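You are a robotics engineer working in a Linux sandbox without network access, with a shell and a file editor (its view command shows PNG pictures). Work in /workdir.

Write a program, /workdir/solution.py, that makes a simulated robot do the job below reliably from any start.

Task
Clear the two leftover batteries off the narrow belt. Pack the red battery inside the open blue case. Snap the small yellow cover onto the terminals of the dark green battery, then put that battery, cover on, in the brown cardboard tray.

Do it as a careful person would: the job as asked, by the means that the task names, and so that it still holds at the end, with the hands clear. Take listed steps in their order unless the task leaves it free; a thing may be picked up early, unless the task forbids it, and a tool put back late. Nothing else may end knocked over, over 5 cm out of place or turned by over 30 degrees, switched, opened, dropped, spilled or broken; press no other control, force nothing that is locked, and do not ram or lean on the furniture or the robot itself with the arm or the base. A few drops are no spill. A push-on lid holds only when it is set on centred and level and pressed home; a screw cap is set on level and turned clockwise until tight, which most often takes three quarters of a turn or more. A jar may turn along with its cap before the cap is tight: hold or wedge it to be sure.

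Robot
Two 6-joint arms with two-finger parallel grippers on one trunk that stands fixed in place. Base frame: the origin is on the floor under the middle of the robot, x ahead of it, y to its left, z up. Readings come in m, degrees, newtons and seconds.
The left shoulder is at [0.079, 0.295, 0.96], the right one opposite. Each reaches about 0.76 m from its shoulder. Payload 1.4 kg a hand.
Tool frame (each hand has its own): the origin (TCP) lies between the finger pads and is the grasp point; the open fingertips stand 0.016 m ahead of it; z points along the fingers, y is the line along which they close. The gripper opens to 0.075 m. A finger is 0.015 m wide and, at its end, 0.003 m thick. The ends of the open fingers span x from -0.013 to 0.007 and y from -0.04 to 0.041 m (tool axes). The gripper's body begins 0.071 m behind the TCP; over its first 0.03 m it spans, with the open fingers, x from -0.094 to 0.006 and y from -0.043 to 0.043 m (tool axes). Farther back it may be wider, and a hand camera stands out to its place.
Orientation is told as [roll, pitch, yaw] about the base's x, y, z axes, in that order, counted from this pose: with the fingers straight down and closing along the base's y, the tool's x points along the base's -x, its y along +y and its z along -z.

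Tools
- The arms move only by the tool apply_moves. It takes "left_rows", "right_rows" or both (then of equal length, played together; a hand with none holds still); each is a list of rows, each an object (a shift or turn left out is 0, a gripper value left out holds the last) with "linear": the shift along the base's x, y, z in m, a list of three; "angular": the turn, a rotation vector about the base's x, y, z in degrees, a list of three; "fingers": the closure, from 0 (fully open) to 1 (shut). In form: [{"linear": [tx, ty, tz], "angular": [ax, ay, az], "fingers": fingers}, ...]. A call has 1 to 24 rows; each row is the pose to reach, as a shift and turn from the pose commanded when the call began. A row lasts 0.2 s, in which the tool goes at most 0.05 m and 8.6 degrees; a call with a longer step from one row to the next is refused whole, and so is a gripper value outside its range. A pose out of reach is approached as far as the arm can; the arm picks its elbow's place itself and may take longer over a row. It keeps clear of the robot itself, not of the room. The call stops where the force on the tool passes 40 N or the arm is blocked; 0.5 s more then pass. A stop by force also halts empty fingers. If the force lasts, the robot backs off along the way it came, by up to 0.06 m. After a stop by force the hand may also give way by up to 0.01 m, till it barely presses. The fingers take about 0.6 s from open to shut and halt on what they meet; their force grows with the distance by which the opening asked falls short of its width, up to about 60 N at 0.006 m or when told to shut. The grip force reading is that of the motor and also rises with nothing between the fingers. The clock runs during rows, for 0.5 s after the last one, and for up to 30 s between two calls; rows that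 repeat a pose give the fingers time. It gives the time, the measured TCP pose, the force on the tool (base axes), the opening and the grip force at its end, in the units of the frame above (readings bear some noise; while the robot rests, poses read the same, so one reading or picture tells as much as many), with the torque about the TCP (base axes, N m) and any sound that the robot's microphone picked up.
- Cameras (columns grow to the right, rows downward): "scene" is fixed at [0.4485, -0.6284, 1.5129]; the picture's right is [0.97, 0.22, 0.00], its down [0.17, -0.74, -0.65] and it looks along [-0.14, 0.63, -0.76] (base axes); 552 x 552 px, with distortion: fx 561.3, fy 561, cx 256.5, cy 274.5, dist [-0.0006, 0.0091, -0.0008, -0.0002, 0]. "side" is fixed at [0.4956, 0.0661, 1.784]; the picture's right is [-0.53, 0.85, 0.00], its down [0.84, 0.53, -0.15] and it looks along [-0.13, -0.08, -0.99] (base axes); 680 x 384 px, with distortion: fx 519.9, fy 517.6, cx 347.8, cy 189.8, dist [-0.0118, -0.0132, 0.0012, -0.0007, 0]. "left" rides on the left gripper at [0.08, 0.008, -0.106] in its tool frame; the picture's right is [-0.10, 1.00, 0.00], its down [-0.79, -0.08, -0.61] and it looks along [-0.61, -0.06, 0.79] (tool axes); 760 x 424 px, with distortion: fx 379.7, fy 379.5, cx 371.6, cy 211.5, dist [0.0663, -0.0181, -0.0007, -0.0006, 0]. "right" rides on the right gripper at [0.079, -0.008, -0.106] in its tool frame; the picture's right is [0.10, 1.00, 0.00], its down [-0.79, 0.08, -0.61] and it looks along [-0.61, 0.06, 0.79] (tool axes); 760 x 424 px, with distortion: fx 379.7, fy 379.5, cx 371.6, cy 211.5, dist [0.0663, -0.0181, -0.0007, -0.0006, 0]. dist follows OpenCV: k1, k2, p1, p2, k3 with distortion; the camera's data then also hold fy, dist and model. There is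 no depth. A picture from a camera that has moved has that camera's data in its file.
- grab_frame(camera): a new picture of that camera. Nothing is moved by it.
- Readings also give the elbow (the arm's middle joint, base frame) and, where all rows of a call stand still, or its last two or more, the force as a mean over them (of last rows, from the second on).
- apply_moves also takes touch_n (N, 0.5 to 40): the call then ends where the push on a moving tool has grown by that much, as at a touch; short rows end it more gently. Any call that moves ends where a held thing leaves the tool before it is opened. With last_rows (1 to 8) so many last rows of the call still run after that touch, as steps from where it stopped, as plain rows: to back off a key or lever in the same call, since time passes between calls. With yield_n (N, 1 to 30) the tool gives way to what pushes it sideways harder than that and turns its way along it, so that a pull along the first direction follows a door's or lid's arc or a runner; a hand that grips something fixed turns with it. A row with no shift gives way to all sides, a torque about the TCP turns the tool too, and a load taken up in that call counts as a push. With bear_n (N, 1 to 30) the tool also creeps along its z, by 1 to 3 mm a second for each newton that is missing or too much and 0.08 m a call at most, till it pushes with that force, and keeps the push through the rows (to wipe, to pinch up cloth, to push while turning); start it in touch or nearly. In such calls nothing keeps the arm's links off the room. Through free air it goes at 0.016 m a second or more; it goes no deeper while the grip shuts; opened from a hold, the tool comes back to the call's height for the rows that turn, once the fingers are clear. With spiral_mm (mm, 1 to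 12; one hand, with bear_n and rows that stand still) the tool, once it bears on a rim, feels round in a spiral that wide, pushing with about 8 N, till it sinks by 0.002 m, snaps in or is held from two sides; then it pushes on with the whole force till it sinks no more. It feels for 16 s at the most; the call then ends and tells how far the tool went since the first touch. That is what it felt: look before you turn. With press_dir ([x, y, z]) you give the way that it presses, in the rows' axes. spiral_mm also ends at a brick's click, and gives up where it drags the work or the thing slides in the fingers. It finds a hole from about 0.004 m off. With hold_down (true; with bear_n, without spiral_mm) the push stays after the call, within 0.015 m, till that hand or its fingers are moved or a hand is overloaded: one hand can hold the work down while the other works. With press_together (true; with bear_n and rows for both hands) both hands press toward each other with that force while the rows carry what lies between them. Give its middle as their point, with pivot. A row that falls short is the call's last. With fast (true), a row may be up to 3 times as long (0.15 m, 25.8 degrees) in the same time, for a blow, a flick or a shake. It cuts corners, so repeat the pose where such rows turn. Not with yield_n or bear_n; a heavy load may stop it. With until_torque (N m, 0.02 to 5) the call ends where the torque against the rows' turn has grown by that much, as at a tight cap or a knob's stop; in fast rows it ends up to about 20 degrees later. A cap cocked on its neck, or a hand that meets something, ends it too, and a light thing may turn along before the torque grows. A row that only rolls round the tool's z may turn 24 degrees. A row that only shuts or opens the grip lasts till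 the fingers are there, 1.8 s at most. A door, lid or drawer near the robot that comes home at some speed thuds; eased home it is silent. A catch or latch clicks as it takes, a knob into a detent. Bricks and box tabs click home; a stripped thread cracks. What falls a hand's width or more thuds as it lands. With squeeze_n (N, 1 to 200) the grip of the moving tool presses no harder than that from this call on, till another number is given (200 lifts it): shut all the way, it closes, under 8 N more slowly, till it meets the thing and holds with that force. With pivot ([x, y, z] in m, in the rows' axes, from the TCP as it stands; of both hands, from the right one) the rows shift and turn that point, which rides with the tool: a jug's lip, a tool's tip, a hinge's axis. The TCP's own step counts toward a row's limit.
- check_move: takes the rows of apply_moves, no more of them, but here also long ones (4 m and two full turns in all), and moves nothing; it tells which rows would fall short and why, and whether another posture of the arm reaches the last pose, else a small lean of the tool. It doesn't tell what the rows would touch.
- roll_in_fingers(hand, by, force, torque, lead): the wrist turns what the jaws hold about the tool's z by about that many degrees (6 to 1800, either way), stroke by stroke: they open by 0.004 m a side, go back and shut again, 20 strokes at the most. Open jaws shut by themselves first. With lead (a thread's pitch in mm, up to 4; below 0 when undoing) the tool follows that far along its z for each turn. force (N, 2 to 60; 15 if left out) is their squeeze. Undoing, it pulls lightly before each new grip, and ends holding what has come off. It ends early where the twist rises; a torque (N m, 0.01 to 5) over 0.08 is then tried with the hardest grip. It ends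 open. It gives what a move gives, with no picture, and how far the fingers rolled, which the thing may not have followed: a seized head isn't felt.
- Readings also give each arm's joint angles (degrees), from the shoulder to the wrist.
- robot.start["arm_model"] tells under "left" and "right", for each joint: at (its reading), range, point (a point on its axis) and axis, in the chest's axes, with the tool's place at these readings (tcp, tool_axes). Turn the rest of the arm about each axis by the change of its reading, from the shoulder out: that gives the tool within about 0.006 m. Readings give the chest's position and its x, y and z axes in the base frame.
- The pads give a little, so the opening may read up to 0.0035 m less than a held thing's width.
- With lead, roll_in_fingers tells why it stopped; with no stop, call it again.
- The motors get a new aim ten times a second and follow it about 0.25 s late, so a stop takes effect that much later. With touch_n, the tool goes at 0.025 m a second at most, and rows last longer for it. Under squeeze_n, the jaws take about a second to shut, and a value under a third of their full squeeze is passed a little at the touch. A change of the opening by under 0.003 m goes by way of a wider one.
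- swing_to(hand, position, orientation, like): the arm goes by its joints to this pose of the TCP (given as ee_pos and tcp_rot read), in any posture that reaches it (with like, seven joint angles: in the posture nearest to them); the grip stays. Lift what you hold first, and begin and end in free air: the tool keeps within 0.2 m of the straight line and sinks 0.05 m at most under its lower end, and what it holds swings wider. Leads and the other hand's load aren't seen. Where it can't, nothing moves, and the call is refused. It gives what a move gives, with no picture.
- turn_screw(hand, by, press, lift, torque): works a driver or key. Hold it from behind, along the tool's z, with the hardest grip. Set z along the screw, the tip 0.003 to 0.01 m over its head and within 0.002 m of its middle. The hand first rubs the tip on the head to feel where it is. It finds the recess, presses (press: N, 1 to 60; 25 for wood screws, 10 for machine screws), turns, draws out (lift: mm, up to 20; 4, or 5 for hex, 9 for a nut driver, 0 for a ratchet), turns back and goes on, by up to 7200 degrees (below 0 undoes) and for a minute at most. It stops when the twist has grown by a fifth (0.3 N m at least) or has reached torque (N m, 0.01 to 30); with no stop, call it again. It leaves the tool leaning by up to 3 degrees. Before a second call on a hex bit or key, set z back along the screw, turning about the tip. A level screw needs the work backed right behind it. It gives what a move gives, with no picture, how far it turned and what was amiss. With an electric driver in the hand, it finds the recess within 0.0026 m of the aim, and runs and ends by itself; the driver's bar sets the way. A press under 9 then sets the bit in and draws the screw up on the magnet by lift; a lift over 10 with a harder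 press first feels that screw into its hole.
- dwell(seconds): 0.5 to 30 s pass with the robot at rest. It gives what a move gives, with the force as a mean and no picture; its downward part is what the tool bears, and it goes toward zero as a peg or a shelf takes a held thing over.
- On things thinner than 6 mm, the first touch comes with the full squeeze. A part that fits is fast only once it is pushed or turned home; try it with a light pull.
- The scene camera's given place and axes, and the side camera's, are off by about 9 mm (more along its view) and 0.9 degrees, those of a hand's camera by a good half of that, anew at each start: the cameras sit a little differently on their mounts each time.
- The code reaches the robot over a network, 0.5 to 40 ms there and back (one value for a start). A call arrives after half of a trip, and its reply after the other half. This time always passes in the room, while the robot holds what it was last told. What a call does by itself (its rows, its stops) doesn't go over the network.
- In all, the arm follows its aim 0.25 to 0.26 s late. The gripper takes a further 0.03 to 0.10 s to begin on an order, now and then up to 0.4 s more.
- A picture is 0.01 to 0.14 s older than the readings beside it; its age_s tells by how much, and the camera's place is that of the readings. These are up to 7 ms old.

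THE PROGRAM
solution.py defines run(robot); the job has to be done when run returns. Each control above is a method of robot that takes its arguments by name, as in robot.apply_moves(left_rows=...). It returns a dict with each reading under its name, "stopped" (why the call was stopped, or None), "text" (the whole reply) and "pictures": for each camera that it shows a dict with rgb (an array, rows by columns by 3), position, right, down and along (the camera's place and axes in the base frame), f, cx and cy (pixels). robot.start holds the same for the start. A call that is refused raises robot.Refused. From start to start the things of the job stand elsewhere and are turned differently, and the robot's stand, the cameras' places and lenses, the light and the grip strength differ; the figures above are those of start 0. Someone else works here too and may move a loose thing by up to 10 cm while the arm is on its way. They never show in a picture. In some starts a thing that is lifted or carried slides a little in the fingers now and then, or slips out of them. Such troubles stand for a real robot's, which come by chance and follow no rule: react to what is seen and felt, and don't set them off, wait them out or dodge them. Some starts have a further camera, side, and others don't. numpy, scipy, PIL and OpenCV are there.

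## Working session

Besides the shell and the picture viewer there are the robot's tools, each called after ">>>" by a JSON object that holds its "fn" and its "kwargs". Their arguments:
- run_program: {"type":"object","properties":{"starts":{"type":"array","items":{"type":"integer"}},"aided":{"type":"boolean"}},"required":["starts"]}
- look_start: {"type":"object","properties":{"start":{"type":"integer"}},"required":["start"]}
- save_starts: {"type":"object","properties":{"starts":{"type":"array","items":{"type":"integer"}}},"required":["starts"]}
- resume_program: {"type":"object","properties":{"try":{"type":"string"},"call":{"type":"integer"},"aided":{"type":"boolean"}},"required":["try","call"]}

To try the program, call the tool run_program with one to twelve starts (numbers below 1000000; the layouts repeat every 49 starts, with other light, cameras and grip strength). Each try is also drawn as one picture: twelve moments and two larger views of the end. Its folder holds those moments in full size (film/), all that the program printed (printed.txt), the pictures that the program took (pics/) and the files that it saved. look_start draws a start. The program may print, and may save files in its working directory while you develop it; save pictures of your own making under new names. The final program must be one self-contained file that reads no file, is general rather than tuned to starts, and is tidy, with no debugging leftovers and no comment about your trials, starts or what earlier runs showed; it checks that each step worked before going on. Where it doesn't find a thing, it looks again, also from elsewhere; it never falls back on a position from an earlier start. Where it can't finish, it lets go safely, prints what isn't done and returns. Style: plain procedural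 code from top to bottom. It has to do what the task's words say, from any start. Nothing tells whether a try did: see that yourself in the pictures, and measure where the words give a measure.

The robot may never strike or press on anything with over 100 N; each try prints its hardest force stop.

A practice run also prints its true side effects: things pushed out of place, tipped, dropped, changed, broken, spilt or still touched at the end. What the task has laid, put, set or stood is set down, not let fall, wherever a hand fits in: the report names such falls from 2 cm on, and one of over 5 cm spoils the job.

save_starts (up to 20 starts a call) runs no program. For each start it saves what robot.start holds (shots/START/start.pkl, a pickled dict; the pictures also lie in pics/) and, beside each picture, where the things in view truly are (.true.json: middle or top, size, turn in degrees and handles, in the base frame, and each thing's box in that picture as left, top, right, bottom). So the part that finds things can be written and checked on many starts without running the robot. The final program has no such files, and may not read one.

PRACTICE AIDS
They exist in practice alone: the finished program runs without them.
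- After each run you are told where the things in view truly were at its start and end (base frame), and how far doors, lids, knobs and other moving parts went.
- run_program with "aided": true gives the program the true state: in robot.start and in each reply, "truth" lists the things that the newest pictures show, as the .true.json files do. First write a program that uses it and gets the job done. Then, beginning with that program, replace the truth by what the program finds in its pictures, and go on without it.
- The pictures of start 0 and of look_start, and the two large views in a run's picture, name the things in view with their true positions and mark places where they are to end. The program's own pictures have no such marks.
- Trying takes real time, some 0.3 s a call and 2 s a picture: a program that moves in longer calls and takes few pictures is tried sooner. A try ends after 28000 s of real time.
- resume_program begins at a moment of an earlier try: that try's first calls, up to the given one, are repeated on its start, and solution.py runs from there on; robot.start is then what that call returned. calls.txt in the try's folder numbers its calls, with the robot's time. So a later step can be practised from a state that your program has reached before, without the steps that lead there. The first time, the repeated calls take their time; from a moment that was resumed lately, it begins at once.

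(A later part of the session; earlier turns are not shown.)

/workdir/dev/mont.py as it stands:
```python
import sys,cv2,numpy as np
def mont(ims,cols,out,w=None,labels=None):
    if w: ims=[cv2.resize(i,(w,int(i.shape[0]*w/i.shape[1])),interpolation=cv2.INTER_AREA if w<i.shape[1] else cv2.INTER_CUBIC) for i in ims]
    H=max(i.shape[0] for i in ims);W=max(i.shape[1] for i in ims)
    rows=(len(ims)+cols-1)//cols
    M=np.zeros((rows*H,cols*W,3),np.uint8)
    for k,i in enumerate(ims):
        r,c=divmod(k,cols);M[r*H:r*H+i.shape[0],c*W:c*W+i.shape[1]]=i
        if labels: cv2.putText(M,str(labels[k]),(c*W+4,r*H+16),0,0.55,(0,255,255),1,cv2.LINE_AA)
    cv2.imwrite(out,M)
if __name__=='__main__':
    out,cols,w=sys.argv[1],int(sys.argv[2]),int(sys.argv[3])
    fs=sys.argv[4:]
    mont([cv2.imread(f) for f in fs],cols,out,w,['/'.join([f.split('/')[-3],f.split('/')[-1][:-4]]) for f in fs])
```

```bash
cd /workdir; cat dev/mk.py; cat dev/hook.py; cat dev/foot.py; cat dev/drop.py; cat dev/tr.py; ls runs/061_start419378; sed -n 1,90p runs/061_start419378/calls.txt | cut -c1-200
```

```text
import sys,glob
src=''.join(open(f).read() for f in sorted(glob.glob('/workdir/src/[a-z]_*.py')))
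for f in sys.argv[1:]: src+=open(f).read()
open('/workdir/solution.py','w').write(src.rstrip()+'\n');compile(src,'s','exec');print(src.count('\n'),'lines')
import dis,builtins,types
g={};code=compile(src,'s','exec');exec(code,g);used=set()
def walk(c):
    for i in dis.get_instructions(c):
        if i.opname in('LOAD_GLOBAL','LOAD_NAME'):
            used.add(i.argval)
            if i.argval not in g and not hasattr(builtins,i.argval): print('UNDEFINED',i.argval,c.co_name)
    for k in c.co_consts:
        if isinstance(k,types.CodeType): walk(k)
walk(code);print('unused',[n for n in g if n not in used and n[:2]!='__' and n!='run'])


# ==== development hooks ====
_NOTE = {}
class _Lim(float):
    __array_ufunc__ = None
    def __lt__(s, o): _NOTE['s'] = float(o); return float(s) < float(o)
_fuse = fuse
def fuse(hand, name, sighting, limit):
    ok = _fuse(hand, name, sighting, _Lim(limit))
    _NOTE[name] = '%.0f/%.0f s%.0f%s' % (sighting['score'] * 100, sighting['shown'] * 100, _NOTE.get('s', -9), ' NEW' if limit > 1e9 else ' REFUSED' if not ok else '*' if 'guess' in sighting else '')
    return ok
_forget = forget
def forget(key, doubt):
    if key[1:] == ('play',): _NOTE.clear(); _NOTE['loose'] = doubt[0] > 0.05 * DEG
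    _forget(key, doubt)
def _line(v):
    return ('LOOSE ' if _NOTE['loose'] else '') + ' '.join('%s %s' % (n[:3], _NOTE.get(n, 'colour')) for n in SHAPE if n in _NOTE or n in v['seen'])


# ==== development logging ====
import pickle as _pk, time as _tm, traceback as _tb
np.set_printoptions(precision=1, suppress=True, linewidth=200)
_MAXPICS = 85; _LOG = []; _TXT = []; _SUM = []; _print = print
def print(*a):
    l = ' '.join(map(str, a)); _TXT.append(l)
    if l.startswith('Setback') and _TXT.count(l) > 4: raise RuntimeError('repeated ' + l)
    if any(w in l for w in ('deliver ->','cap ->','survey ->')): _SUM.append(l.replace(' ->','').replace('deliver ','').replace(' left ',':').replace(' upsets ',':'))
    if not l.lstrip().startswith('#') or "['" in l and 'stopped' not in l and 'heard: snap\'' not in l: _print(('#%d ' % len(_LOG) if '#' not in l[:5] else '') + l.strip()[-600:])
class _Tap:
    def __init__(s, r): s.r = r; s.start = r.start; s.Refused = r.Refused; s.truth = {}; s.last = r.start
    def __getattr__(s, n):
        def f(**k):
            if sum(x[0] == 'grab_frame' for x in _LOG) > _MAXPICS: raise RuntimeError('picture budget')
            o = getattr(s.r, n)(**k)
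            if n == 'grab_frame':
                s.truth = {t['name']: t for t in o.get('truth') or [] if 'centre' in t}
                _LOG.append((n, k, dict(o, pictures={c: {a: b for a, b in p.items() if a != 'rgb'} for c, p in o['pictures'].items()}), _pk.dumps((snapshot(), ARM, FOUND, np.int16(CLUTTER), CLICKS, FALLEN))))
            else:
                s.last = o; _LOG.append((n, k, dict(o), {h: ARM[h]['aim'].copy() for h in ARM}))
                extra = [l for l in o['text'].split('\n') if not l.startswith(('left_', 'right_', 'time', 'chest', 'right joints allow', 'left joints allow'))]
                if extra: print('   #%d' % len(_LOG), extra)
            return o
        return f
_examine = examine
def examine(hand, picture):
    c0 = tool_pose(hand); v = _examine(hand, picture)
    print('   #%d' % len(_LOG), hand[0], difference(tool_pose(hand), c0)[3:] * 1e3, _line(v))
    return v
_N={'cover':'terminal cover','green':'used battery','red':'block battery','case':'battery case','tray':'shipping tray'}
def _p(T): return '(%.3f %.3f %.3f h%.0f t%.0f)'%(*T[:3,3],np.degrees(np.arctan2(-T[0,1],T[1,1])),-np.degrees(np.arcsin(T[2,0])))
def _wrap(n,before=None,after=None):
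    g=globals()[n]
    def f(*a,**k):
        if before: print('#%d'%len(_LOG),n,before(*a,**k))
        r=g(*a,**k)
        if after: print('#%d'%len(_LOG),n,'->',after(r,*a,**k))
        return r
    globals()[n]=f
_wrap('best_grip',after=lambda r,name,*a:'%s %.1f %s w%.0f %s'%(name,r[0],r[1],r[3]*1e3,_p(pose_of(name)@r[2])))
_wrap('best_goal',after=lambda r,hand,name,*a:_p(bearing(hand,name,r)))
_m=lambda r,robot,hand,goal,*a:'%s tilt %.1f lag %.1f Fz %s'%(difference(tool_pose(hand),goal)[3:]*1e3,norm(difference(tool_pose(hand),goal)[:3])/DEG,(ARM[hand]['aim']-ARM[hand]['joints'])[1]/DEG,robot.last[hand+'_ft_force'][2])
_wrap('lower_to',after=_m);_wrap('touch_down',after=_m)
_wrap('grasp',after=lambda r,robot,name,*a:'opening %.1f'%(ARM[r]['opening']*1e3))
_wrap('deliver',after=lambda r,robot,name:'%s left %d'%(name,len(undone())));_wrap('cap',after=lambda r,*a:'left %d'%len(undone()));_wrap('survey',after=lambda r,*a:'upsets %d'%len(UPSETS))
_run = run
def run(robot):
    t = _tm.process_time()
    try: _run(_Tap(robot))
    except Exception as e: print(' < '.join('%s:%d' % (f.name, f.lineno) for f in _tb.extract_tb(e.__traceback__)[::-1] if f.name != 'f'), repr(e))
    _print(*_SUM, '| calls', len(_LOG), 'pics', sum(x[0] == 'grab_frame' for x in _LOG), 'cpu %.0f' % (_tm.process_time() - t))
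    if 'offline' not in robot.start: _pk.dump((dict(robot.start), _LOG), open('log.pkl', 'wb'))
    open('trace.txt', 'w').write('\n'.join(_TXT) + '\n')


# ==== development: self-inflicted drops and shifted beliefs ====
_travel = travel; _undone = undone
def undone(): return [s for s in _undone() if not (_SKIPRED and s[1] == 'red')]
def travel(robot, hand, goal):
    what = '+'.join(load(hand))
    if _DROPS and _DROPS[0][0] == what:
        _, part, height, tilt = _DROPS.pop(0); start = tool_pose(hand)
        mid = nudged(start, part * difference(goal, start))
        if height: mid = raised(mid, start[2, 3] + height * MM - mid[2, 3])
        _travel(robot, hand, mid @ turn(X, tilt * DEG))
        print('DROP', what)
        play(robot, hand, [{'fingers': float(1 - (ARM[hand]['opening'] + (16 if tilt else 6) * MM) / FULL_OPENING)}] * 4)
        set_fingers(robot, hand, 0)
        feel_load(hand)
    _travel(robot, hand, goal)
_cap = cap
def cap(robot, name):
    if _DROPS and _DROPS[0][0] == 'green':
        spots = belt_spots(name, UPRIGHT)
        return move(robot, name, lambda: spots, name)
    _cap(robot, name)
import sys,glob,re
d=sys.argv[1];d=sorted(glob.glob('/workdir/runs/'+(d if '_' in d else '*_start'+d)))[-1];a,b=int(sys.argv[2]),int(sys.argv[3]);k=0
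print('==',d[14:])
for l in open(d+'/trace.txt'):
    m=re.match(r'\s*#(\d+)',l);k=int(m[1]) if m else k
    l=re.sub(r' (gap|tra|cas) \d+/\d+ s-?\d+(?!\d| NEW| REF|\*)','',l.rstrip()) if len(sys.argv)<5 else l.rstrip()
    if a<=k<=b: print(re.sub(' +',' ',l)[:200])
calls.txt
film
film.png
pics
printed.txt
solution.py
1 3.6 s apply_moves
2 6.2 s apply_moves
3 6.2 s grab_frame
4 9.5 s apply_moves
5 9.5 s grab_frame
6 12.2 s apply_moves
7 15.1 s apply_moves
8 15.1 s grab_frame
9 17.8 s apply_moves
10 17.8 s grab_frame
11 22.8 s apply_moves
12 22.8 s grab_frame
13 25.1 s apply_moves
14 26.6 s apply_moves
15 27.8 s apply_moves
16 28.7 s apply_moves
17 28.7 s grab_frame
18 30.2 s apply_moves
19 31.1 s apply_moves
20 32.0 s apply_moves
21 32.0 s grab_frame
22 34.2 s apply_moves
23 35.1 s apply_moves
24 36.7 s apply_moves
25 36.7 s grab_frame
26 42.6 s apply_moves
27 42.6 s grab_frame
28 44.8 s apply_moves
29 45.8 s apply_moves
30 46.7 s apply_moves
31 46.7 s grab_frame
32 47.9 s apply_moves
33 48.8 s apply_moves
34 49.7 s apply_moves
35 50.8 s apply_moves
36 51.8 s apply_moves
37 52.7 s apply_moves
38 53.6 s apply_moves
39 54.9 s apply_moves
40 56.2 s apply_moves
41 58.2 s apply_moves
42 58.2 s grab_frame
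43 69.3 s apply_moves
44 69.3 s grab_frame
45 73.1 s apply_moves
46 74.2 s apply_moves
47 75.2 s apply_moves
48 75.2 s grab_frame
49 77.2 s apply_moves
50 78.2 s apply_moves
51 79.1 s apply_moves
52 80.0 s apply_moves
53 80.9 s apply_moves
54 81.8 s apply_moves
55 82.8 s apply_moves
56 83.7 s apply_moves
57 84.6 s apply_moves
58 85.5 s apply_moves
59 86.5 s apply_moves
60 87.4 s apply_moves
61 88.3 s apply_moves
62 89.2 s apply_moves
63 89.2 s grab_frame
64 91.5 s apply_moves
65 92.7 s apply_moves
66 94.2 s apply_moves
67 94.2 s grab_frame
68 96.4 s dwell
69 97.7 s apply_moves
70 99.0 s apply_moves
71 100.4 s apply_moves
72 100.4 s grab_frame
73 102.4 s dwell
74 103.8 s apply_moves
75 105.1 s apply_moves
76 106.4 s apply_moves
77 106.4 s grab_frame
78 108.2 s dwell
79 109.5 s apply_moves
80 109.5 s grab_frame
81 111.5 s dwell
82 112.8 s apply_moves
83 112.8 s grab_frame
84 114.7 s dwell
85 116.0 s apply_moves
86 116.0 s grab_frame
87 117.9 s dwell
88 119.1 s apply_moves
89 119.1 s grab_frame
90 120.8 s dwell
```

```bash
cd /workdir/dev; python3 mk.py hook.py foot.py
```

```text
1633 lines
unused ['_N']
```

>>> {"fn": "run_program", "kwargs": {"starts": [419378], "aided": true}}

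```text
start 419378: the program ran to its end; ended at 219 s after 166 calls; force stops 0; side effects: none; picture: runs/062_start419378/film.png
truly, at the start (base frame, m): block battery middle [0.489, 0.166, 0.744], turned -77.0 degrees; blue battery case top [0.531, 0.269, 0.738], turned 114.0 degrees; used battery middle [0.606, -0.014, 0.759], turned 168.0 degrees; shipping tray top [0.55, -0.242, 0.74], turned 93.0 degrees; terminal cover middle [0.52, -0.1, 0.741], turned -90.0 degrees; shipping tray middle [0.55, -0.242, 0.771], turned 93.0 degrees; battery case middle [0.531, 0.269, 0.748], turned 114.0 degrees
truly, at the end (base frame, m): block battery middle [0.527, 0.269, 0.748], turned 27.0 degrees; blue battery case top [0.531, 0.269, 0.738], turned 114.0 degrees; used battery middle [0.55, -0.213, 0.764], turned -84.0 degrees; shipping tray top [0.55, -0.242, 0.74], turned 93.0 degrees; terminal cover middle [0.55, -0.213, 0.791], turned 97.0 degrees; battery case middle [0.531, 0.269, 0.748], turned 114.0 degrees; shipping tray middle [0.55, -0.242, 0.771], turned 93.0 degrees
truly, parts that move: infeed mode selector turns from -35 (shut) to 35 (open) degrees: -35 at the start, -35 to -35 on the way, -35 at the end; infeed start button slides from 0 (shut) to 3 (open) mm: -0 at the start, -0 to -0 on the way, -0 at the end; infeed emergency stop slides from 0 (shut) to 6 (open) mm: 0 at the start, 0 to 0 on the way, 0 at the end; infeed main switch turns from 0 (shut) to 90 (open) degrees: 90 at the start, 90 to 90 on the way, 90 at the end
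#10 survey:0 #42 red:2 #78 cap:2 #135 cap:1 #165 green:0 | calls 166 pics 33 cpu 34
```

```bash
cd /workdir/dev; python3 tr.py 062_start419378 0 140; cat ../src/a_geom.py
```

```text
== 062_start419378
 #0 l [2.1 0.3 8.8] gap 92/32 s1 NEW gre 63/100 s-1 NEW red 82/100 s0 NEW
 #0 r [-2.5 -7.1 -3.1] tra 84/72 s-1 NEW cas 96/91 s2 NEW gre 74/100 s8* cov 68/100 s0 NEW red 73/100 s6
 #3 r [-1.6 3. 4.4] cas 95/58 s0 NEW gap 92/30 s0 NEW gre 81/100 s4 NEW cov 85/100 s2 NEW red 79/100 s1 NEW
 #5 r [-6.1 3.7 0.1] tra 88/73 s0 NEW gre 71/100 s3
 #8 l [-13.8 -16.9 -9.6] cov colour red 72/76 s2
 #10 l [ -0.1 -13.1 -7.1] gre 73/100 s13 red 60/100 s0
#10 survey -> upsets 0
#10 best_grip -> red 5.8 left w45 (0.499 0.165 0.756 h-78 t20)
#10 best_grip -> red 5.8 left w45 (0.499 0.165 0.756 h-78 t20)
 #12 l [ 1.3 1.8 -1.7] gre 89/45 s0 cov 61/100 s4 red 83/100 s1
#12 best_grip -> red 4.7 left w45 (0.499 0.165 0.756 h-78 t20)
#16 lower_to -> [-0.8 0.5 -1.8] tilt 0.1 lag 0.7 Fz 1.5
 #17 l [ 0.7 0.6 -0.6] cov 60/100 s1 red colour
#21 lower_to -> [ 0.4 -0.3 0.6] tilt 0.2 lag 0.8 Fz 1.9
 #22 l [-0.1 -0.1 0.2] cov 62/100 s0 red colour
#24 grasp -> opening 47.7
 #26 l [-0.1 0.1 0.2] LOOSE cov 66/100 s1 red colour
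#26 best_goal -> (0.539 0.264 0.759 h20 t20)
 #28 l [-0.3 -3.8 -0.2] red 79/77 s1
#28 best_goal -> (0.536 0.261 0.760 h29 t21)
#30 lower_to -> [-1.9 0.9 1. ] tilt 0.4 lag 0.5 Fz 0.1
 #31 l [-0.1 0.3 -0.3] red 72/76 s0
#33 lower_to -> [-1.3 -0.2 -0.5] tilt 0.6 lag 0.3 Fz 0.1
#38 touch_down -> [-1.3 -0.3 0.4] tilt 0.7 lag 1.5 Fz 4.2
 #42 l [ 1.4 -1.6 0.1] red 87/64 s1
#42 deliver -> red left 2
#42 best_grip -> green 12.1 right w17 (0.610 -0.023 0.771 h-10 t40)
#42 best_grip -> green 12.1 right w17 (0.610 -0.023 0.771 h-10 t40)
 #45 r [-2.7 7.1 -1.3] gre 89/100 s15
#45 best_grip -> green 11.5 right w16 (0.609 -0.022 0.771 h-11 t40)
#50 lower_to -> [-1.3 -0.5 1.8] tilt 0.8 lag 0.8 Fz 1.3
 #51 r [-0.2 0.3 0.3] gre 85/100 s1
#56 lower_to -> [ 1.1 0.1 -5. ] tilt 0.3 lag -0.2 Fz -0.2
 #57 r [ 0.2 -0.4 0.2] gre 89/100 s1
#59 grasp -> opening 16.4
 #61 r [-0.2 0.1 -0.3] gre 83/51 s1
#61 best_goal -> (0.501 0.002 0.764 h-30 t40)
 #63 r [-2.2 -3.4 -0.3] gre 82/51 s0 cov 84/100 s6
#63 best_goal -> (0.501 0.002 0.764 h-30 t40)
#67 lower_to -> [0.5 0.9 1.8] tilt 0.3 lag 0.8 Fz 0.9
 #68 r [ 0.2 -0.3 0.6] gre 81/53 s4 cov 63/100 s5
#69 lower_to -> [-0.3 -0.3 1.2] tilt 0.5 lag 0.7 Fz 1.1
#74 touch_down -> [-0.3 0.3 2. ] tilt 0.7 lag 1.4 Fz 4.9
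 #78 r [-1. 0.6 -0.5] gre 87/91 s2 cov 82/100 s2
#78 cap -> left 2
#78 best_grip -> cover 5.3 right w3 (0.525 -0.109 0.756 h89 t-6)
 #80 r [-0.8 -0. 1.6] gre 89/64 s1 cov 95/100 s7
#80 best_grip -> cover 4.3 right w3 (0.525 -0.109 0.756 h89 t-5)
#83 lower_to -> [-1.2 -0.2 -3.2] tilt 0.5 lag -0.5 Fz 0.1
 #84 r [ 0.7 0.1 -0.5] gre 94/25 s2 cov 93/53 s1
#88 lower_to -> [ 0. -0.3 1.2] tilt 0.6 lag -0.2 Fz 1.3
 #89 r [-0.5 -0.1 0.5] gre 87/23 s1 cov 84/49 s3
#95 lower_to -> [ 0.2 -0.3 -4.1] tilt 0.5 lag 0.0 Fz 1.0
#101 touch_down -> [0.7 0.4 1. ] tilt 0.5 lag 1.0 Fz 3.5
#103 grasp -> opening 1.9
 #105 r [ 0.1 0.2 -0.1] cov 76/33 s0
#105 best_goal -> (0.507 -0.001 0.802 h149 t-5)
 #107 r [-0.7 -1.2 -0.5] gre 77/82 s4 cov 82/33 s0
#107 best_goal -> (0.506 -0.001 0.802 h150 t-5)
#115 lower_to -> [ 0.1 -0.3 -3.7] tilt 0.2 lag -0.0 Fz -0.4
 #116 r [-0.6 0.5 -0. ] gre 74/57 s2 cov 85/33 s0
#119 lower_to -> [0.1 0.3 1. ] tilt 0.4 lag 0.8 Fz 1.0
 #120 r [ 0.1 -0.4 -0.1] gre 84/50 s1 cov 85/33 s0
#124 lower_to -> [-0.1 -0.4 -2.1] tilt 1.1 lag 0.4 Fz 0.2
 #126 ['heard: snap']
#129 touch_down -> [0.5 0.8 0.5] tilt 1.4 lag 1.1 Fz 4.3
 #135 r [0.1 0.2 0.1] gre 62/49 s0 cov colour
#135 cap -> left 1
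#135 best_grip -> green 2.2 right w17 (0.504 0.000 0.773 h150 t-5)
#135 best_grip -> green 2.2 right w17 (0.504 0.000 0.773 h150 t-5)
 #137 r [ 0.3 -0.4 -0.1] gre 63/52 s1 cov colour
#137 best_grip -> green 2.0 right w16 (0.504 0.000 0.773 h150 t-5)
#139 lower_to -> [ 0.2 -1.2 0.7] tilt 0.5 lag 0.6 Fz 0.7
 #140 r [ 0.1 0. -0. ] gre 66/52 s1 cov colour
"""Pack the red battery in its case, cap the green battery and stand it in the tray.

The hand cameras find each thing by colour and fit its outline. One Kalman filter turns these
fits into the things' poses and the arms' own errors. Poses are 4 x 4 matrices in the base frame,
in metres and radians.
"""
import re

import cv2
import numpy as np
from numpy.linalg import inv, norm
from scipy.ndimage import distance_transform_edt, gaussian_filter1d, map_coordinates
from scipy.spatial.distance import cdist
from scipy.spatial.transform import Rotation

MM = 0.001
DEG = np.pi / 180
X, Y, Z = np.eye(3)
HANDS = ("left", "right")


# ---------------------------------------------------------------- geometry

def shift(vector):
    vector = np.asarray(vector, float)
    pose = np.tile(np.eye(4), vector.shape[:-1] + (1, 1))
    pose[..., :3, 3] = vector
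    return pose


def turn(axis, angle=1.0):
    vector = np.asarray(axis, float) * np.asarray(angle, float)[..., None]
    pose = np.tile(np.eye(4), vector.shape[:-1] + (1, 1))
    pose[..., :3, :3] = Rotation.from_rotvec(vector.reshape(-1, 3)).as_matrix().reshape(vector.shape + (3,))
    return pose


def carried(pose, points):
    """Points given in the frame of a pose, told in the frame that the pose stands in."""
    return points @ np.swapaxes(pose[..., :3, :3], -1, -2) + pose[..., None, :3, 3]


def nudged(pose, step):
    """A pose turned about its own origin by step[:3] and shifted by step[3:]."""
    origin = pose[..., :3, 3]
    return shift(origin + step[..., 3:]) @ turn(step[..., :3]) @ shift(-origin) @ pose


def difference(pose, start):
    """The step that nudges start into pose."""
    spin = pose[..., :3, :3] @ np.swapaxes(start[..., :3, :3], -1, -2)
    spin = Rotation.from_matrix(spin.reshape(-1, 3, 3)).as_rotvec().reshape(spin.shape[:-1])
    return np.concatenate([spin, pose[..., :3, 3] - start[..., :3, 3]], -1)


def raised(pose, height):
    return shift(Z * height) @ pose


def prism(length, width, low, high, radius=0.0):
    """The corners of an upright box with rounded sides, from measures in mm."""
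    corners = []
    for quarter, (sx, sy) in enumerate([(1, 1), (-1, 1), (-1, -1), (1, -1)]):
        for angle in (quarter + np.linspace(0, 1, 4 if radius else 1)) * np.pi / 2:
            x = sx * (length / 2 - radius) + radius * np.cos(angle)
            y = sy * (width / 2 - radius) + radius * np.sin(angle)
            corners += [(x, y, low), (x, y, high)]
    return np.array(corners) * MM


def grid(*axes):
    return np.stack(np.meshgrid(*axes, indexing="ij"), -1).reshape(-1, len(axes))


# ---------------------------------------------------------------- the workplace

BELT_Z = 0.735
BELT_NAP = 1.6 * MM             # the belt's surface hides this much of what stands on it
ROOM_CORNER, ROOM_CELLS, CELL = np.array([0.3, -0.63, BELT_Z]), (170, 400), 3 * MM
CLUTTER_HEIGHT = 70 * MM        # assumed for anything on the belts that is no part of the job

# Convex parts about each thing's middle. "gap" is the dark slit behind the narrow belt.
SHAPE = {
    "tray": [prism(200.3, 159.9, -35, 35.4)],
    "case": [prism(128, 65.6, -13, 13, 4.4)],
    "gap": [prism(8.2, 760, 0, 0)],
    "green": [prism(25.45, 16.5, -24, 21.4, 1), prism(22, 9, 21.4, 24.4, 4)],
    "cover": [prism(26.3, 13.75, -6, -1), prism(15, 2.7, -1, 5.9)],
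    "red": [prism(25.5, 17.7, -22.25, 22.25, 1.2)],
}
# Half the inner length and width of each container, and the thickness of its floor.
INSIDE = {"case": (np.array([60, 29]) * MM, 3 * MM), "tray": (np.array([94, 74]) * MM, 4.5 * MM)}
WORDS = {"tray": "tray", "case": "case", "gap": "belt's edge", "green": "green battery", "cover": "cover",
         "red": "red battery"}
HOME = {"red": "case", "green": "tray"}
NEEDS = {"red": {"red", "case", "gap"}, "green": {"green", "cover", "tray", "gap"}}     # for the work on a battery
SEAT = shift(27.4 * MM * Z)     # the cover's place on the green battery
UPRIGHT, FLAT, ON_EDGE, TIPPED = np.eye(4), turn(X, 90 * DEG), turn(Y, 90 * DEG), turn(X, 129 * DEG)
YAWS = turn(Z, np.arange(0, 360, 15) * DEG)
# The ways in which each thing can lie, the usual one first.
RESTS = {
    "tray": [UPRIGHT], "case": [UPRIGHT], "gap": [UPRIGHT], "cover": [UPRIGHT, TIPPED, TIPPED.T, FLAT, FLAT.T],
    "green": [UPRIGHT, FLAT, ON_EDGE], "red": [FLAT, ON_EDGE, UPRIGHT],
}
SAFE_LEAN = {"cover": 47 * DEG, "green": 5 * DEG, "red": 30 * DEG}  # from which a thing settles on its usual side
# The mix of red, green and blue that falls off at a thing's rim, how far outside the true rim
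# that shows (pixels), and how true to its shape the thing is.
RIM = {
    "fingers": ((-0.33, -0.34, -0.33), 0.0, 0.05 * MM),
    "tray": ((0.5, 0, -1), 0.1, 0.6 * MM),
    "case": ((-1, 0, 0.35), 0.25, 0.3 * MM),
    "gap": ((-0.33, -0.34, -0.33), 0.13, 0.4 * MM),
    "cover": ((0.18, 0.18, -1), -0.08, 0.06 * MM),
    "green": ((-1, 0.3, 0), 0.12, 0.1 * MM),
    "red": ((0, -0.5, -0.5), 0.0, 0.7 * MM),
}
# The same for the cover against anything darker than the belt, and for the red battery against the case.
DARK_RIM = dict(RIM, cover=((0, 1, -1), 0.0, 0.1 * MM), red=((0.9, 0, -1), 0.0, 1.0 * MM))


def resting(name, poses, floor):
    """The same poses, lifted or lowered till the thing stands on the floor."""
    lowest = carried(poses, np.vstack(SHAPE[name]))[..., 2].min(-1)
    return shift(Z * (floor - lowest)[..., None]) @ poses


# ---------------------------------------------------------------- the arms

SHOULDER = {"left": np.array([0.06, 0.3, 0.96]), "right": np.array([0.06, -0.3, 0.96])}
UPPER_ARM, FOREARM, WRIST_DROP = 0.264, np.array([0.245, 0, 0.06]), 0.074
LINKS = [(0 * Z, Z), (0.02 * X, Y), (UPPER_ARM * Z, Y), (FOREARM, Y), (-WRIST_DROP * Z, X), (0 * Z, Z)]
FINGERS_DOWN = turn(Y, np.pi)
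WRIST_TO_TOOL = FINGERS_DOWN @ shift([0.044, 0, 0.1663])
STIFFNESS = np.array([80, 80, 80, 10, 10, 10])  # of the joints, in N m a radian
FRICTION_LAG = np.array([0.2, 0.85, 0.45, 0.25, 0.35, 0.3]) * DEG    # how far a joint trails its command
DROOP = np.array([0, 0.25, 0, 0, 0, 0]) * DEG
CAMERA = np.array([80, 0, -106]) * MM
FULL_OPENING = 75 * MM
# A finger's outline as its camera sees it: x, y beyond the pad, z in the tool frame.
FINGER = np.array([[6.88, 24.71, -53.47], [6.62, 7.51, -11.61], [6.55, 2.65, 16.26], [5.82, 0.01, 15.37],
                   [-4.36, 0.03, 15.38], [-17.1, 0.05, 1.27], [-52.64, 2.49, -37.72]]) * MM


def frames(hand, joints):
    """The poses of the six joints and, last, of the tool."""
    poses = [shift(SHOULDER[hand])]
    for index, (offset, axis) in enumerate(LINKS):
        poses.append(poses[-1] @ shift(offset) @ turn(axis, joints[..., index]))
    return poses[1:] + [poses[-1] @ WRIST_TO_TOOL]


def joints_for(hand, tool):
    """The joint angles, elbow up, for tool poses. Beyond reach the arm comes out stretched."""
    wrist = tool @ inv(WRIST_TO_TOOL)
    x, y, z = np.moveaxis(wrist[..., :3, 3] - SHOULDER[hand], -1, 0)
    swivel = np.arctan2(y, x)
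    axes = turn(Z, -swivel) @ wrist
    pitch = np.arctan2(axes[..., 0, 2], axes[..., 2, 2])
    lean = -np.arcsin(np.clip(axes[..., 1, 2], -1, 1))
    roll = np.arctan2(axes[..., 1, 0], axes[..., 1, 1])
    out = np.hypot(x, y) - LINKS[1][0][0] + WRIST_DROP * np.sin(pitch)
    up = z + WRIST_DROP * np.cos(pitch)
    fore = norm(FOREARM)
    bend = np.arccos(np.clip((out**2 + up**2 - UPPER_ARM**2 - fore**2) / (2 * UPPER_ARM * fore), -1, 1))
    shoulder = np.arctan2(out, up) - np.arctan2(fore * np.sin(bend), UPPER_ARM + fore * np.cos(bend))
    elbow = bend - np.arctan2(FOREARM[0], FOREARM[2])
    return np.stack([swivel, shoulder, elbow, pitch - shoulder - elbow, lean, roll], -1)


def torques(poses, point, force):
    """The torque about each joint of a force that acts at a point."""
    return np.array([pose[:3, :3] @ axis @ np.cross(point - pose[:3, 3], force)
                     for pose, (_, axis) in zip(poses, LINKS)])


def own_weight(poses):
    """Roughly the torques with which the arm's own weight bends its joints."""
    total = np.zeros(6)
    for link, mass in [(1, 1.5), (2, 1.0), (3, 0.7), (5, 0.7)]:
        middle = (poses[link][:3, 3] + poses[link + 1][:3, 3]) / 2
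        total[:link + 1] += torques(poses, middle, -9.8 * mass * Z)[:link + 1]
    return total
```

```bash
cd /workdir/dev; cat rq.py; cat rq2.py; cat pp.py; cat dry.py; ls ../runs/061_start419378/pics | head -50; head -5 ../runs/061_start419378/printed.txt
```

```text
# approximate offline replay of a clean run's pictures
from lib import *
import json
from numpy.linalg import inv
from scipy.spatial.transform import Rotation as R
S=module();st,_=pickle.load(open('/workdir/runs/056_start235499/log.pkl','rb'));S.begin(st)
D='/workdir/runs/054_start235499/pics/';rd={k:v for k,v in st.items() if k!='pictures'};ims={}
def ex(k,h,p):
    c0=S.tool_pose(h);v=S.examine(h,p);print(k,h[0],(S.difference(S.tool_pose(h),c0)[3:]*1e3).round(1),line(v),np.degrees(S.joint_errors(h)).round(1));ims[k]=overlay(S,v,p['rgb'])
def pic(k,h,op=.075):
    f=D+'%03d_%s'%(k,h);p=json.load(open(f+'.json'));p['rgb']=cv2.imread(f+'.png')[...,::-1].copy()
    C=S.shift(p['position']);C[:3,:3]=R.from_matrix(np.transpose([p['right'],p['down'],p['along']])).as_matrix();T=C@inv(S.ARM[h]['mount'])
    rd.update({h+'_ee_pos':T[:3,3],h+'_tcp_rot':R.from_matrix((T@inv(S.FINGERS_DOWN))[:3,:3]).as_euler('xyz',degrees=True),h+'_opening':op});S.take_readings(rd);ex(k,h,p)
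for h in S.HANDS: ex(h,h,st['pictures'][h])
S.FOUND.clear()
for h in S.HANDS: S.loosen((h,'offset'),S.ARM_DOUBT['offset'])
for k,h in[(4,'right'),(6,'right'),(10,'left'),(13,'left'),(15,'left'),(18,'left'),(24,'left')]: pic(k,h)
print({n:S.pose_of(n)[:2,3].round(3).tolist() for n in S.ANCHOR})
S.FOUND-={'red','green','cover'}
pic(64,'left',.0515);pic(105,'left',.0325);pic(107,'left',.0325)
S.CLICKS.append('snap');S.believe('cover',S.pose_of('green')@S.SEAT,S.SEAT_DOUBT,'green');pic(158,'left',.032)
print({n:S.pose_of(n)[:2,3].round(3).tolist() for n in S.ANCHOR})
for k,o in[(162,.075),(164,.075),(170,.0325),(176,.0325),(179,.0325),(183,.0325)]: pic(k,'right',o)
W=[int(a) for a in sys.argv[1:]]
if W: mont([ims[w] for w in W],2,'m.png',None,list(map(str,W)))
S.ARM['right']['opening']=.0164;S.believe('green',S.pose_of('green'),S.spread(.6,1,1,.4),'right')
for k in(188,190,196,204,207):
    pic(k,'right',.0164);print('   green',S.pose_of('green')[:3,3].round(4),'tray',S.pose_of('tray')[:3,3].round(3))
from lib import *
import json
from numpy.linalg import inv
from scipy.spatial.transform import Rotation as R
S=module();st=pickle.load(open('/workdir/shots/439309/start.pkl','rb'));S.begin(st)
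D='/workdir/runs/058_start439309/pics/';rd={k:v for k,v in st.items() if k!='pictures'};ims={};zs={}
def ex(k,h,p):
    c0=S.tool_pose(h);v=S.examine(h,p);print(k,h[0],(S.difference(S.tool_pose(h),c0)[3:]*1e3).round(1),line(v),np.degrees(S.joint_errors(h)).round(1));ims[k]=overlay(S,v,p['rgb']);zs[k]=zoom(S,v,p['rgb'],'cover')
def pic(k,h,op=.075,D=D):
    f=D+'%03d_%s'%(k,h);p=json.load(open(f+'.json'));p['rgb']=cv2.imread(f+'.png')[...,::-1].copy()
    C=S.shift(p['position']);C[:3,:3]=R.from_matrix(np.transpose([p['right'],p['down'],p['along']])).as_matrix();T=C@inv(S.ARM[h]['mount'])
    rd.update({h+'_ee_pos':T[:3,3],h+'_tcp_rot':R.from_matrix((T@inv(S.FINGERS_DOWN))[:3,:3]).as_euler('xyz',degrees=True),h+'_opening':op});S.take_readings(rd);ex(k,h,p)
    if op<.02: print('     tip in cover',(S.carried(inv(S.pose_of('cover'))@S.tool_pose(h),np.array([[.00655,0,.01626]]))[0]*1e3).round(1),'read',T[:3,3].round(4),'cover',S.pose_of('cover')[:3,3].round(4),S.pose_of('cover')[2,:3].round(2),'tool y',S.tool_pose(h)[:3,1].round(2))
for h in S.HANDS: ex(h,h,st['pictures'][h])
S.FOUND.clear()
for h in S.HANDS: S.loosen((h,'offset'),S.ARM_DOUBT['offset'])
F=sorted(f.split('/')[-1][:-4].split('_') for f in glob.glob(D+'*.png') if '/000_' not in f)
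for k,h in F[:5]: pic(int(k),h)
S.FOUND.discard('red')
pic(int(F[14][0]),'left',.0515)
for k,o in[(85,.0515),(91,.009),(95,.009)]: pic(k,'left',o)
pic(109,'left',.009,'/workdir/runs/059_start439309/pics/')
mont([cv2.resize(ims[w],(538,300)) for w in (91,)]+[np.hstack([zs[91],zs[95]])[:,31:-31]]+[np.hstack([zs[109],zs[85]])[:,31:-31]],3,'m.png',None,['91','91 95','109 85'])
import glob,cv2,sys
from mont import mont
d='/workdir/runs/'+sys.argv[1];a,b=int(sys.argv[2]),int(sys.argv[3]);w=int(sys.argv[4])
fs=sorted(glob.glob(d+'/pics/*.png'),key=lambda f:int(f.split('/')[-1].split('_')[0]))
fs=[f for f in fs if not f.split('/')[-1].startswith('000_')]
G=[l.split() for l in open(d+'/calls.txt') if 'grab' in l]
print(len(fs),len(G))
sel=[(f,g) for f,g in zip(fs,G) if a<=int(g[0])<=b]
print([(g[0],f.split('/')[-1]) for f,g in sel])
mont([cv2.resize(cv2.imread(f),(w,w*424//760),interpolation=cv2.INTER_AREA) for f,g in sel],1520//w,'/workdir/dev/m.png',None,['#%s %ss'%(g[0],g[1]) for f,g in sel])
# dry run of the planner: dry.py seed0 seed1 [mode]
from lib import *
import os
from numpy.linalg import inv,norm
S=types.ModuleType('s');exec(compile(build(),'/tmp/dry_src.py','exec'),S.__dict__);MM=.001;DEG=S.DEG
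if not os.path.exists('/tmp/states.pkl'):
    out={}
    for d in sorted(glob.glob('/workdir/runs/0[1234]*_start*')):
        if not os.path.exists(d+'/log.pkl'): continue
        st,L=pickle.load(open(d+'/log.pkl','rb'));G=[x for x in L if x[0]=='grab_frame']
        if len(G)>4 and len(G[4])>3 and len(pickle.loads(G[4][3])[0][0])==len(S.MEAN):
            setstate(S,G[4][3])
            if len(S.FOUND)==6: out[int(d.split('start')[1])]=G[4][3]
    pickle.dump(out,open('/tmp/states.pkl','wb'))
ST=pickle.load(open('/tmp/states.pkl','rb'));KEYS=sorted(ST)
def to(hand,T):
    for h in S.HANDS: S.ARM[h]['joints']=S.within_reach(h,T if h==hand else S.PARKED[h])
def grasp(robot,name,ways,goals):
    cost,hand,grip,width=S.best_grip(name,ways,*goals())
    if cost==np.inf: raise S.Setback('nohand '+name)
    P=S.pose_of(name);to(hand,P@grip);S.ARM[hand]['opening']=width;S.believe(name,P,S.spread(1,1,1,1),hand);to(hand,S.raised(P@grip,22*MM))
    LOG.append('%s%s%s%.0f'%(name[0],hand[0].upper(),'s'*(ways is S.skewed_grips),cost));return hand
def put(robot,hand,name,goals,landmark):
    goal=S.best_goal(hand,name,*goals(),S.free_space(*{landmark}-set(S.INSIDE)))
    to(hand,S.raised(S.bearing(hand,name,goal),45*MM))
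    S.believe(name,S.nudged(goal,S.spread(0,2.5,1.5,0)*R.normal(size=6)),S.spread(1,1,1,1))
    S.believe(name,S.resting(name,S.shift(S.pose_of(name)[:3,3])@S.levelled(name,S.Z if name=='cover' and goal[2,2]>.66 else None),S.floor_under(name,goal[:3,3])),S.spread(1,1,1,1))
    if VERB: print(LOG[-1],goal[:2,3].round(3),np.degrees(np.arctan2(goal[1,0],goal[0,0])).round())
def snap_on(robot):
    goals=lambda:(S.seats(S.pose_of('green')),np.zeros(2))
    hand=grasp(robot,'cover',S.rib_grips,goals);goal=S.best_goal(hand,'cover',*goals(),S.free_space('green'))
    to(hand,S.raised(S.bearing(hand,'cover',goal),25*MM));S.believe('cover',goal,S.SEAT_DOUBT,'green');S.CLICKS.append('snap');LOG[-1]+='*'
S.grasp,S.put,S.snap_on=grasp,put,snap_on
S.find=lambda robot,*names:S.FOUND.update(names)
def dry(seed,mode,key=None):
    global R,LOG
    R=np.random.default_rng(seed);LOG=[];key=key or KEYS[seed%len(KEYS)];setstate(S,ST[key])
    if hasattr(S,'MOVES'): S.MOVES.clear()
    for h in S.HANDS: S.MEAN[S.SLOT[h,'offset']]=R.normal(size=6)*2*DEG;S.ARM[h]['dim']=R.random()<.12
    for n in ('red','green','cover'):
        if R.random()<.4 or mode=='t':
            for _ in range(50):
                P=S.nudged(S.pose_of(n),np.r_[0,0,R.uniform(-3,3),R.uniform(-.07,.07,2),0]);gx=S.pose_of('gap')[0,3]
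                if mode=='t' and R.random()<.4: P=S.resting(n,S.shift(P[:3,3])@S.turn(S.Z,R.uniform(0,6.3))@S.RESTS[n][R.integers(len(S.RESTS[n]))],S.BELT_Z)
                if gx-.17<P[0,3]<gx-.02 and S.clearance(S.free_space(n),S.shift(P[:3,3]*[1,1,0]),np.zeros((1,3)))>.035: S.believe(n,P,S.spread(1,1,1,1));break
    for attempt in range(12):
        if not S.undone(): break
        try:
            step,name,_=S.undone()[0]
            if name=='red' and S.toppled(name) and attempt<6: S.set_right(None,name)
            step(None,name)
        except S.Setback as e: LOG.append('SETBACK '+str(e));break
    return key,not S.undone(),LOG
VERB=False
if __name__=='__main__':
    mode=sys.argv[3] if len(sys.argv)>3 else '';n=[]
    for seed in range(int(sys.argv[1]),int(sys.argv[2])):
        key,ok,log=dry(seed,mode,int(mode) if mode.isdigit() else None);n.append(len(log))
        if not ok or len(log)>(8 if mode=='t' else 5): print(seed,key,ok,*log[:16],flush=True)
    print('moves',np.bincount(n))
000_left.json
000_left.png
000_right.json
000_right.png
000_scene.json
000_scene.png
000_side.json
000_side.png
004_right.json
004_right.png
006_right.json
006_right.png
010_left.json
010_left.png
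013_left.json
013_left.png
015_left.json
015_left.png
021_left.json
021_left.png
026_left.json
026_left.png
031_left.json
031_left.png
034_left.json
034_left.png
038_left.json
038_left.png
051_left.json
051_left.png
054_left.json
054_left.png
059_left.json
059_left.png
076_left.json
076_left.png
081_left.json
081_left.png
087_left.json
087_left.png
093_left.json
093_left.png
097_left.json
097_left.png
100_left.json
100_left.png
104_left.json
104_left.png
107_left.json
107_left.png
Setback: the left hand reaches no place for the cover
Setback: the left hand reaches no place for the cover
Setback: the left hand reaches no place for the cover
Setback: the left hand reaches no place for the cover
Setback: the left hand reaches no place for the cover
```

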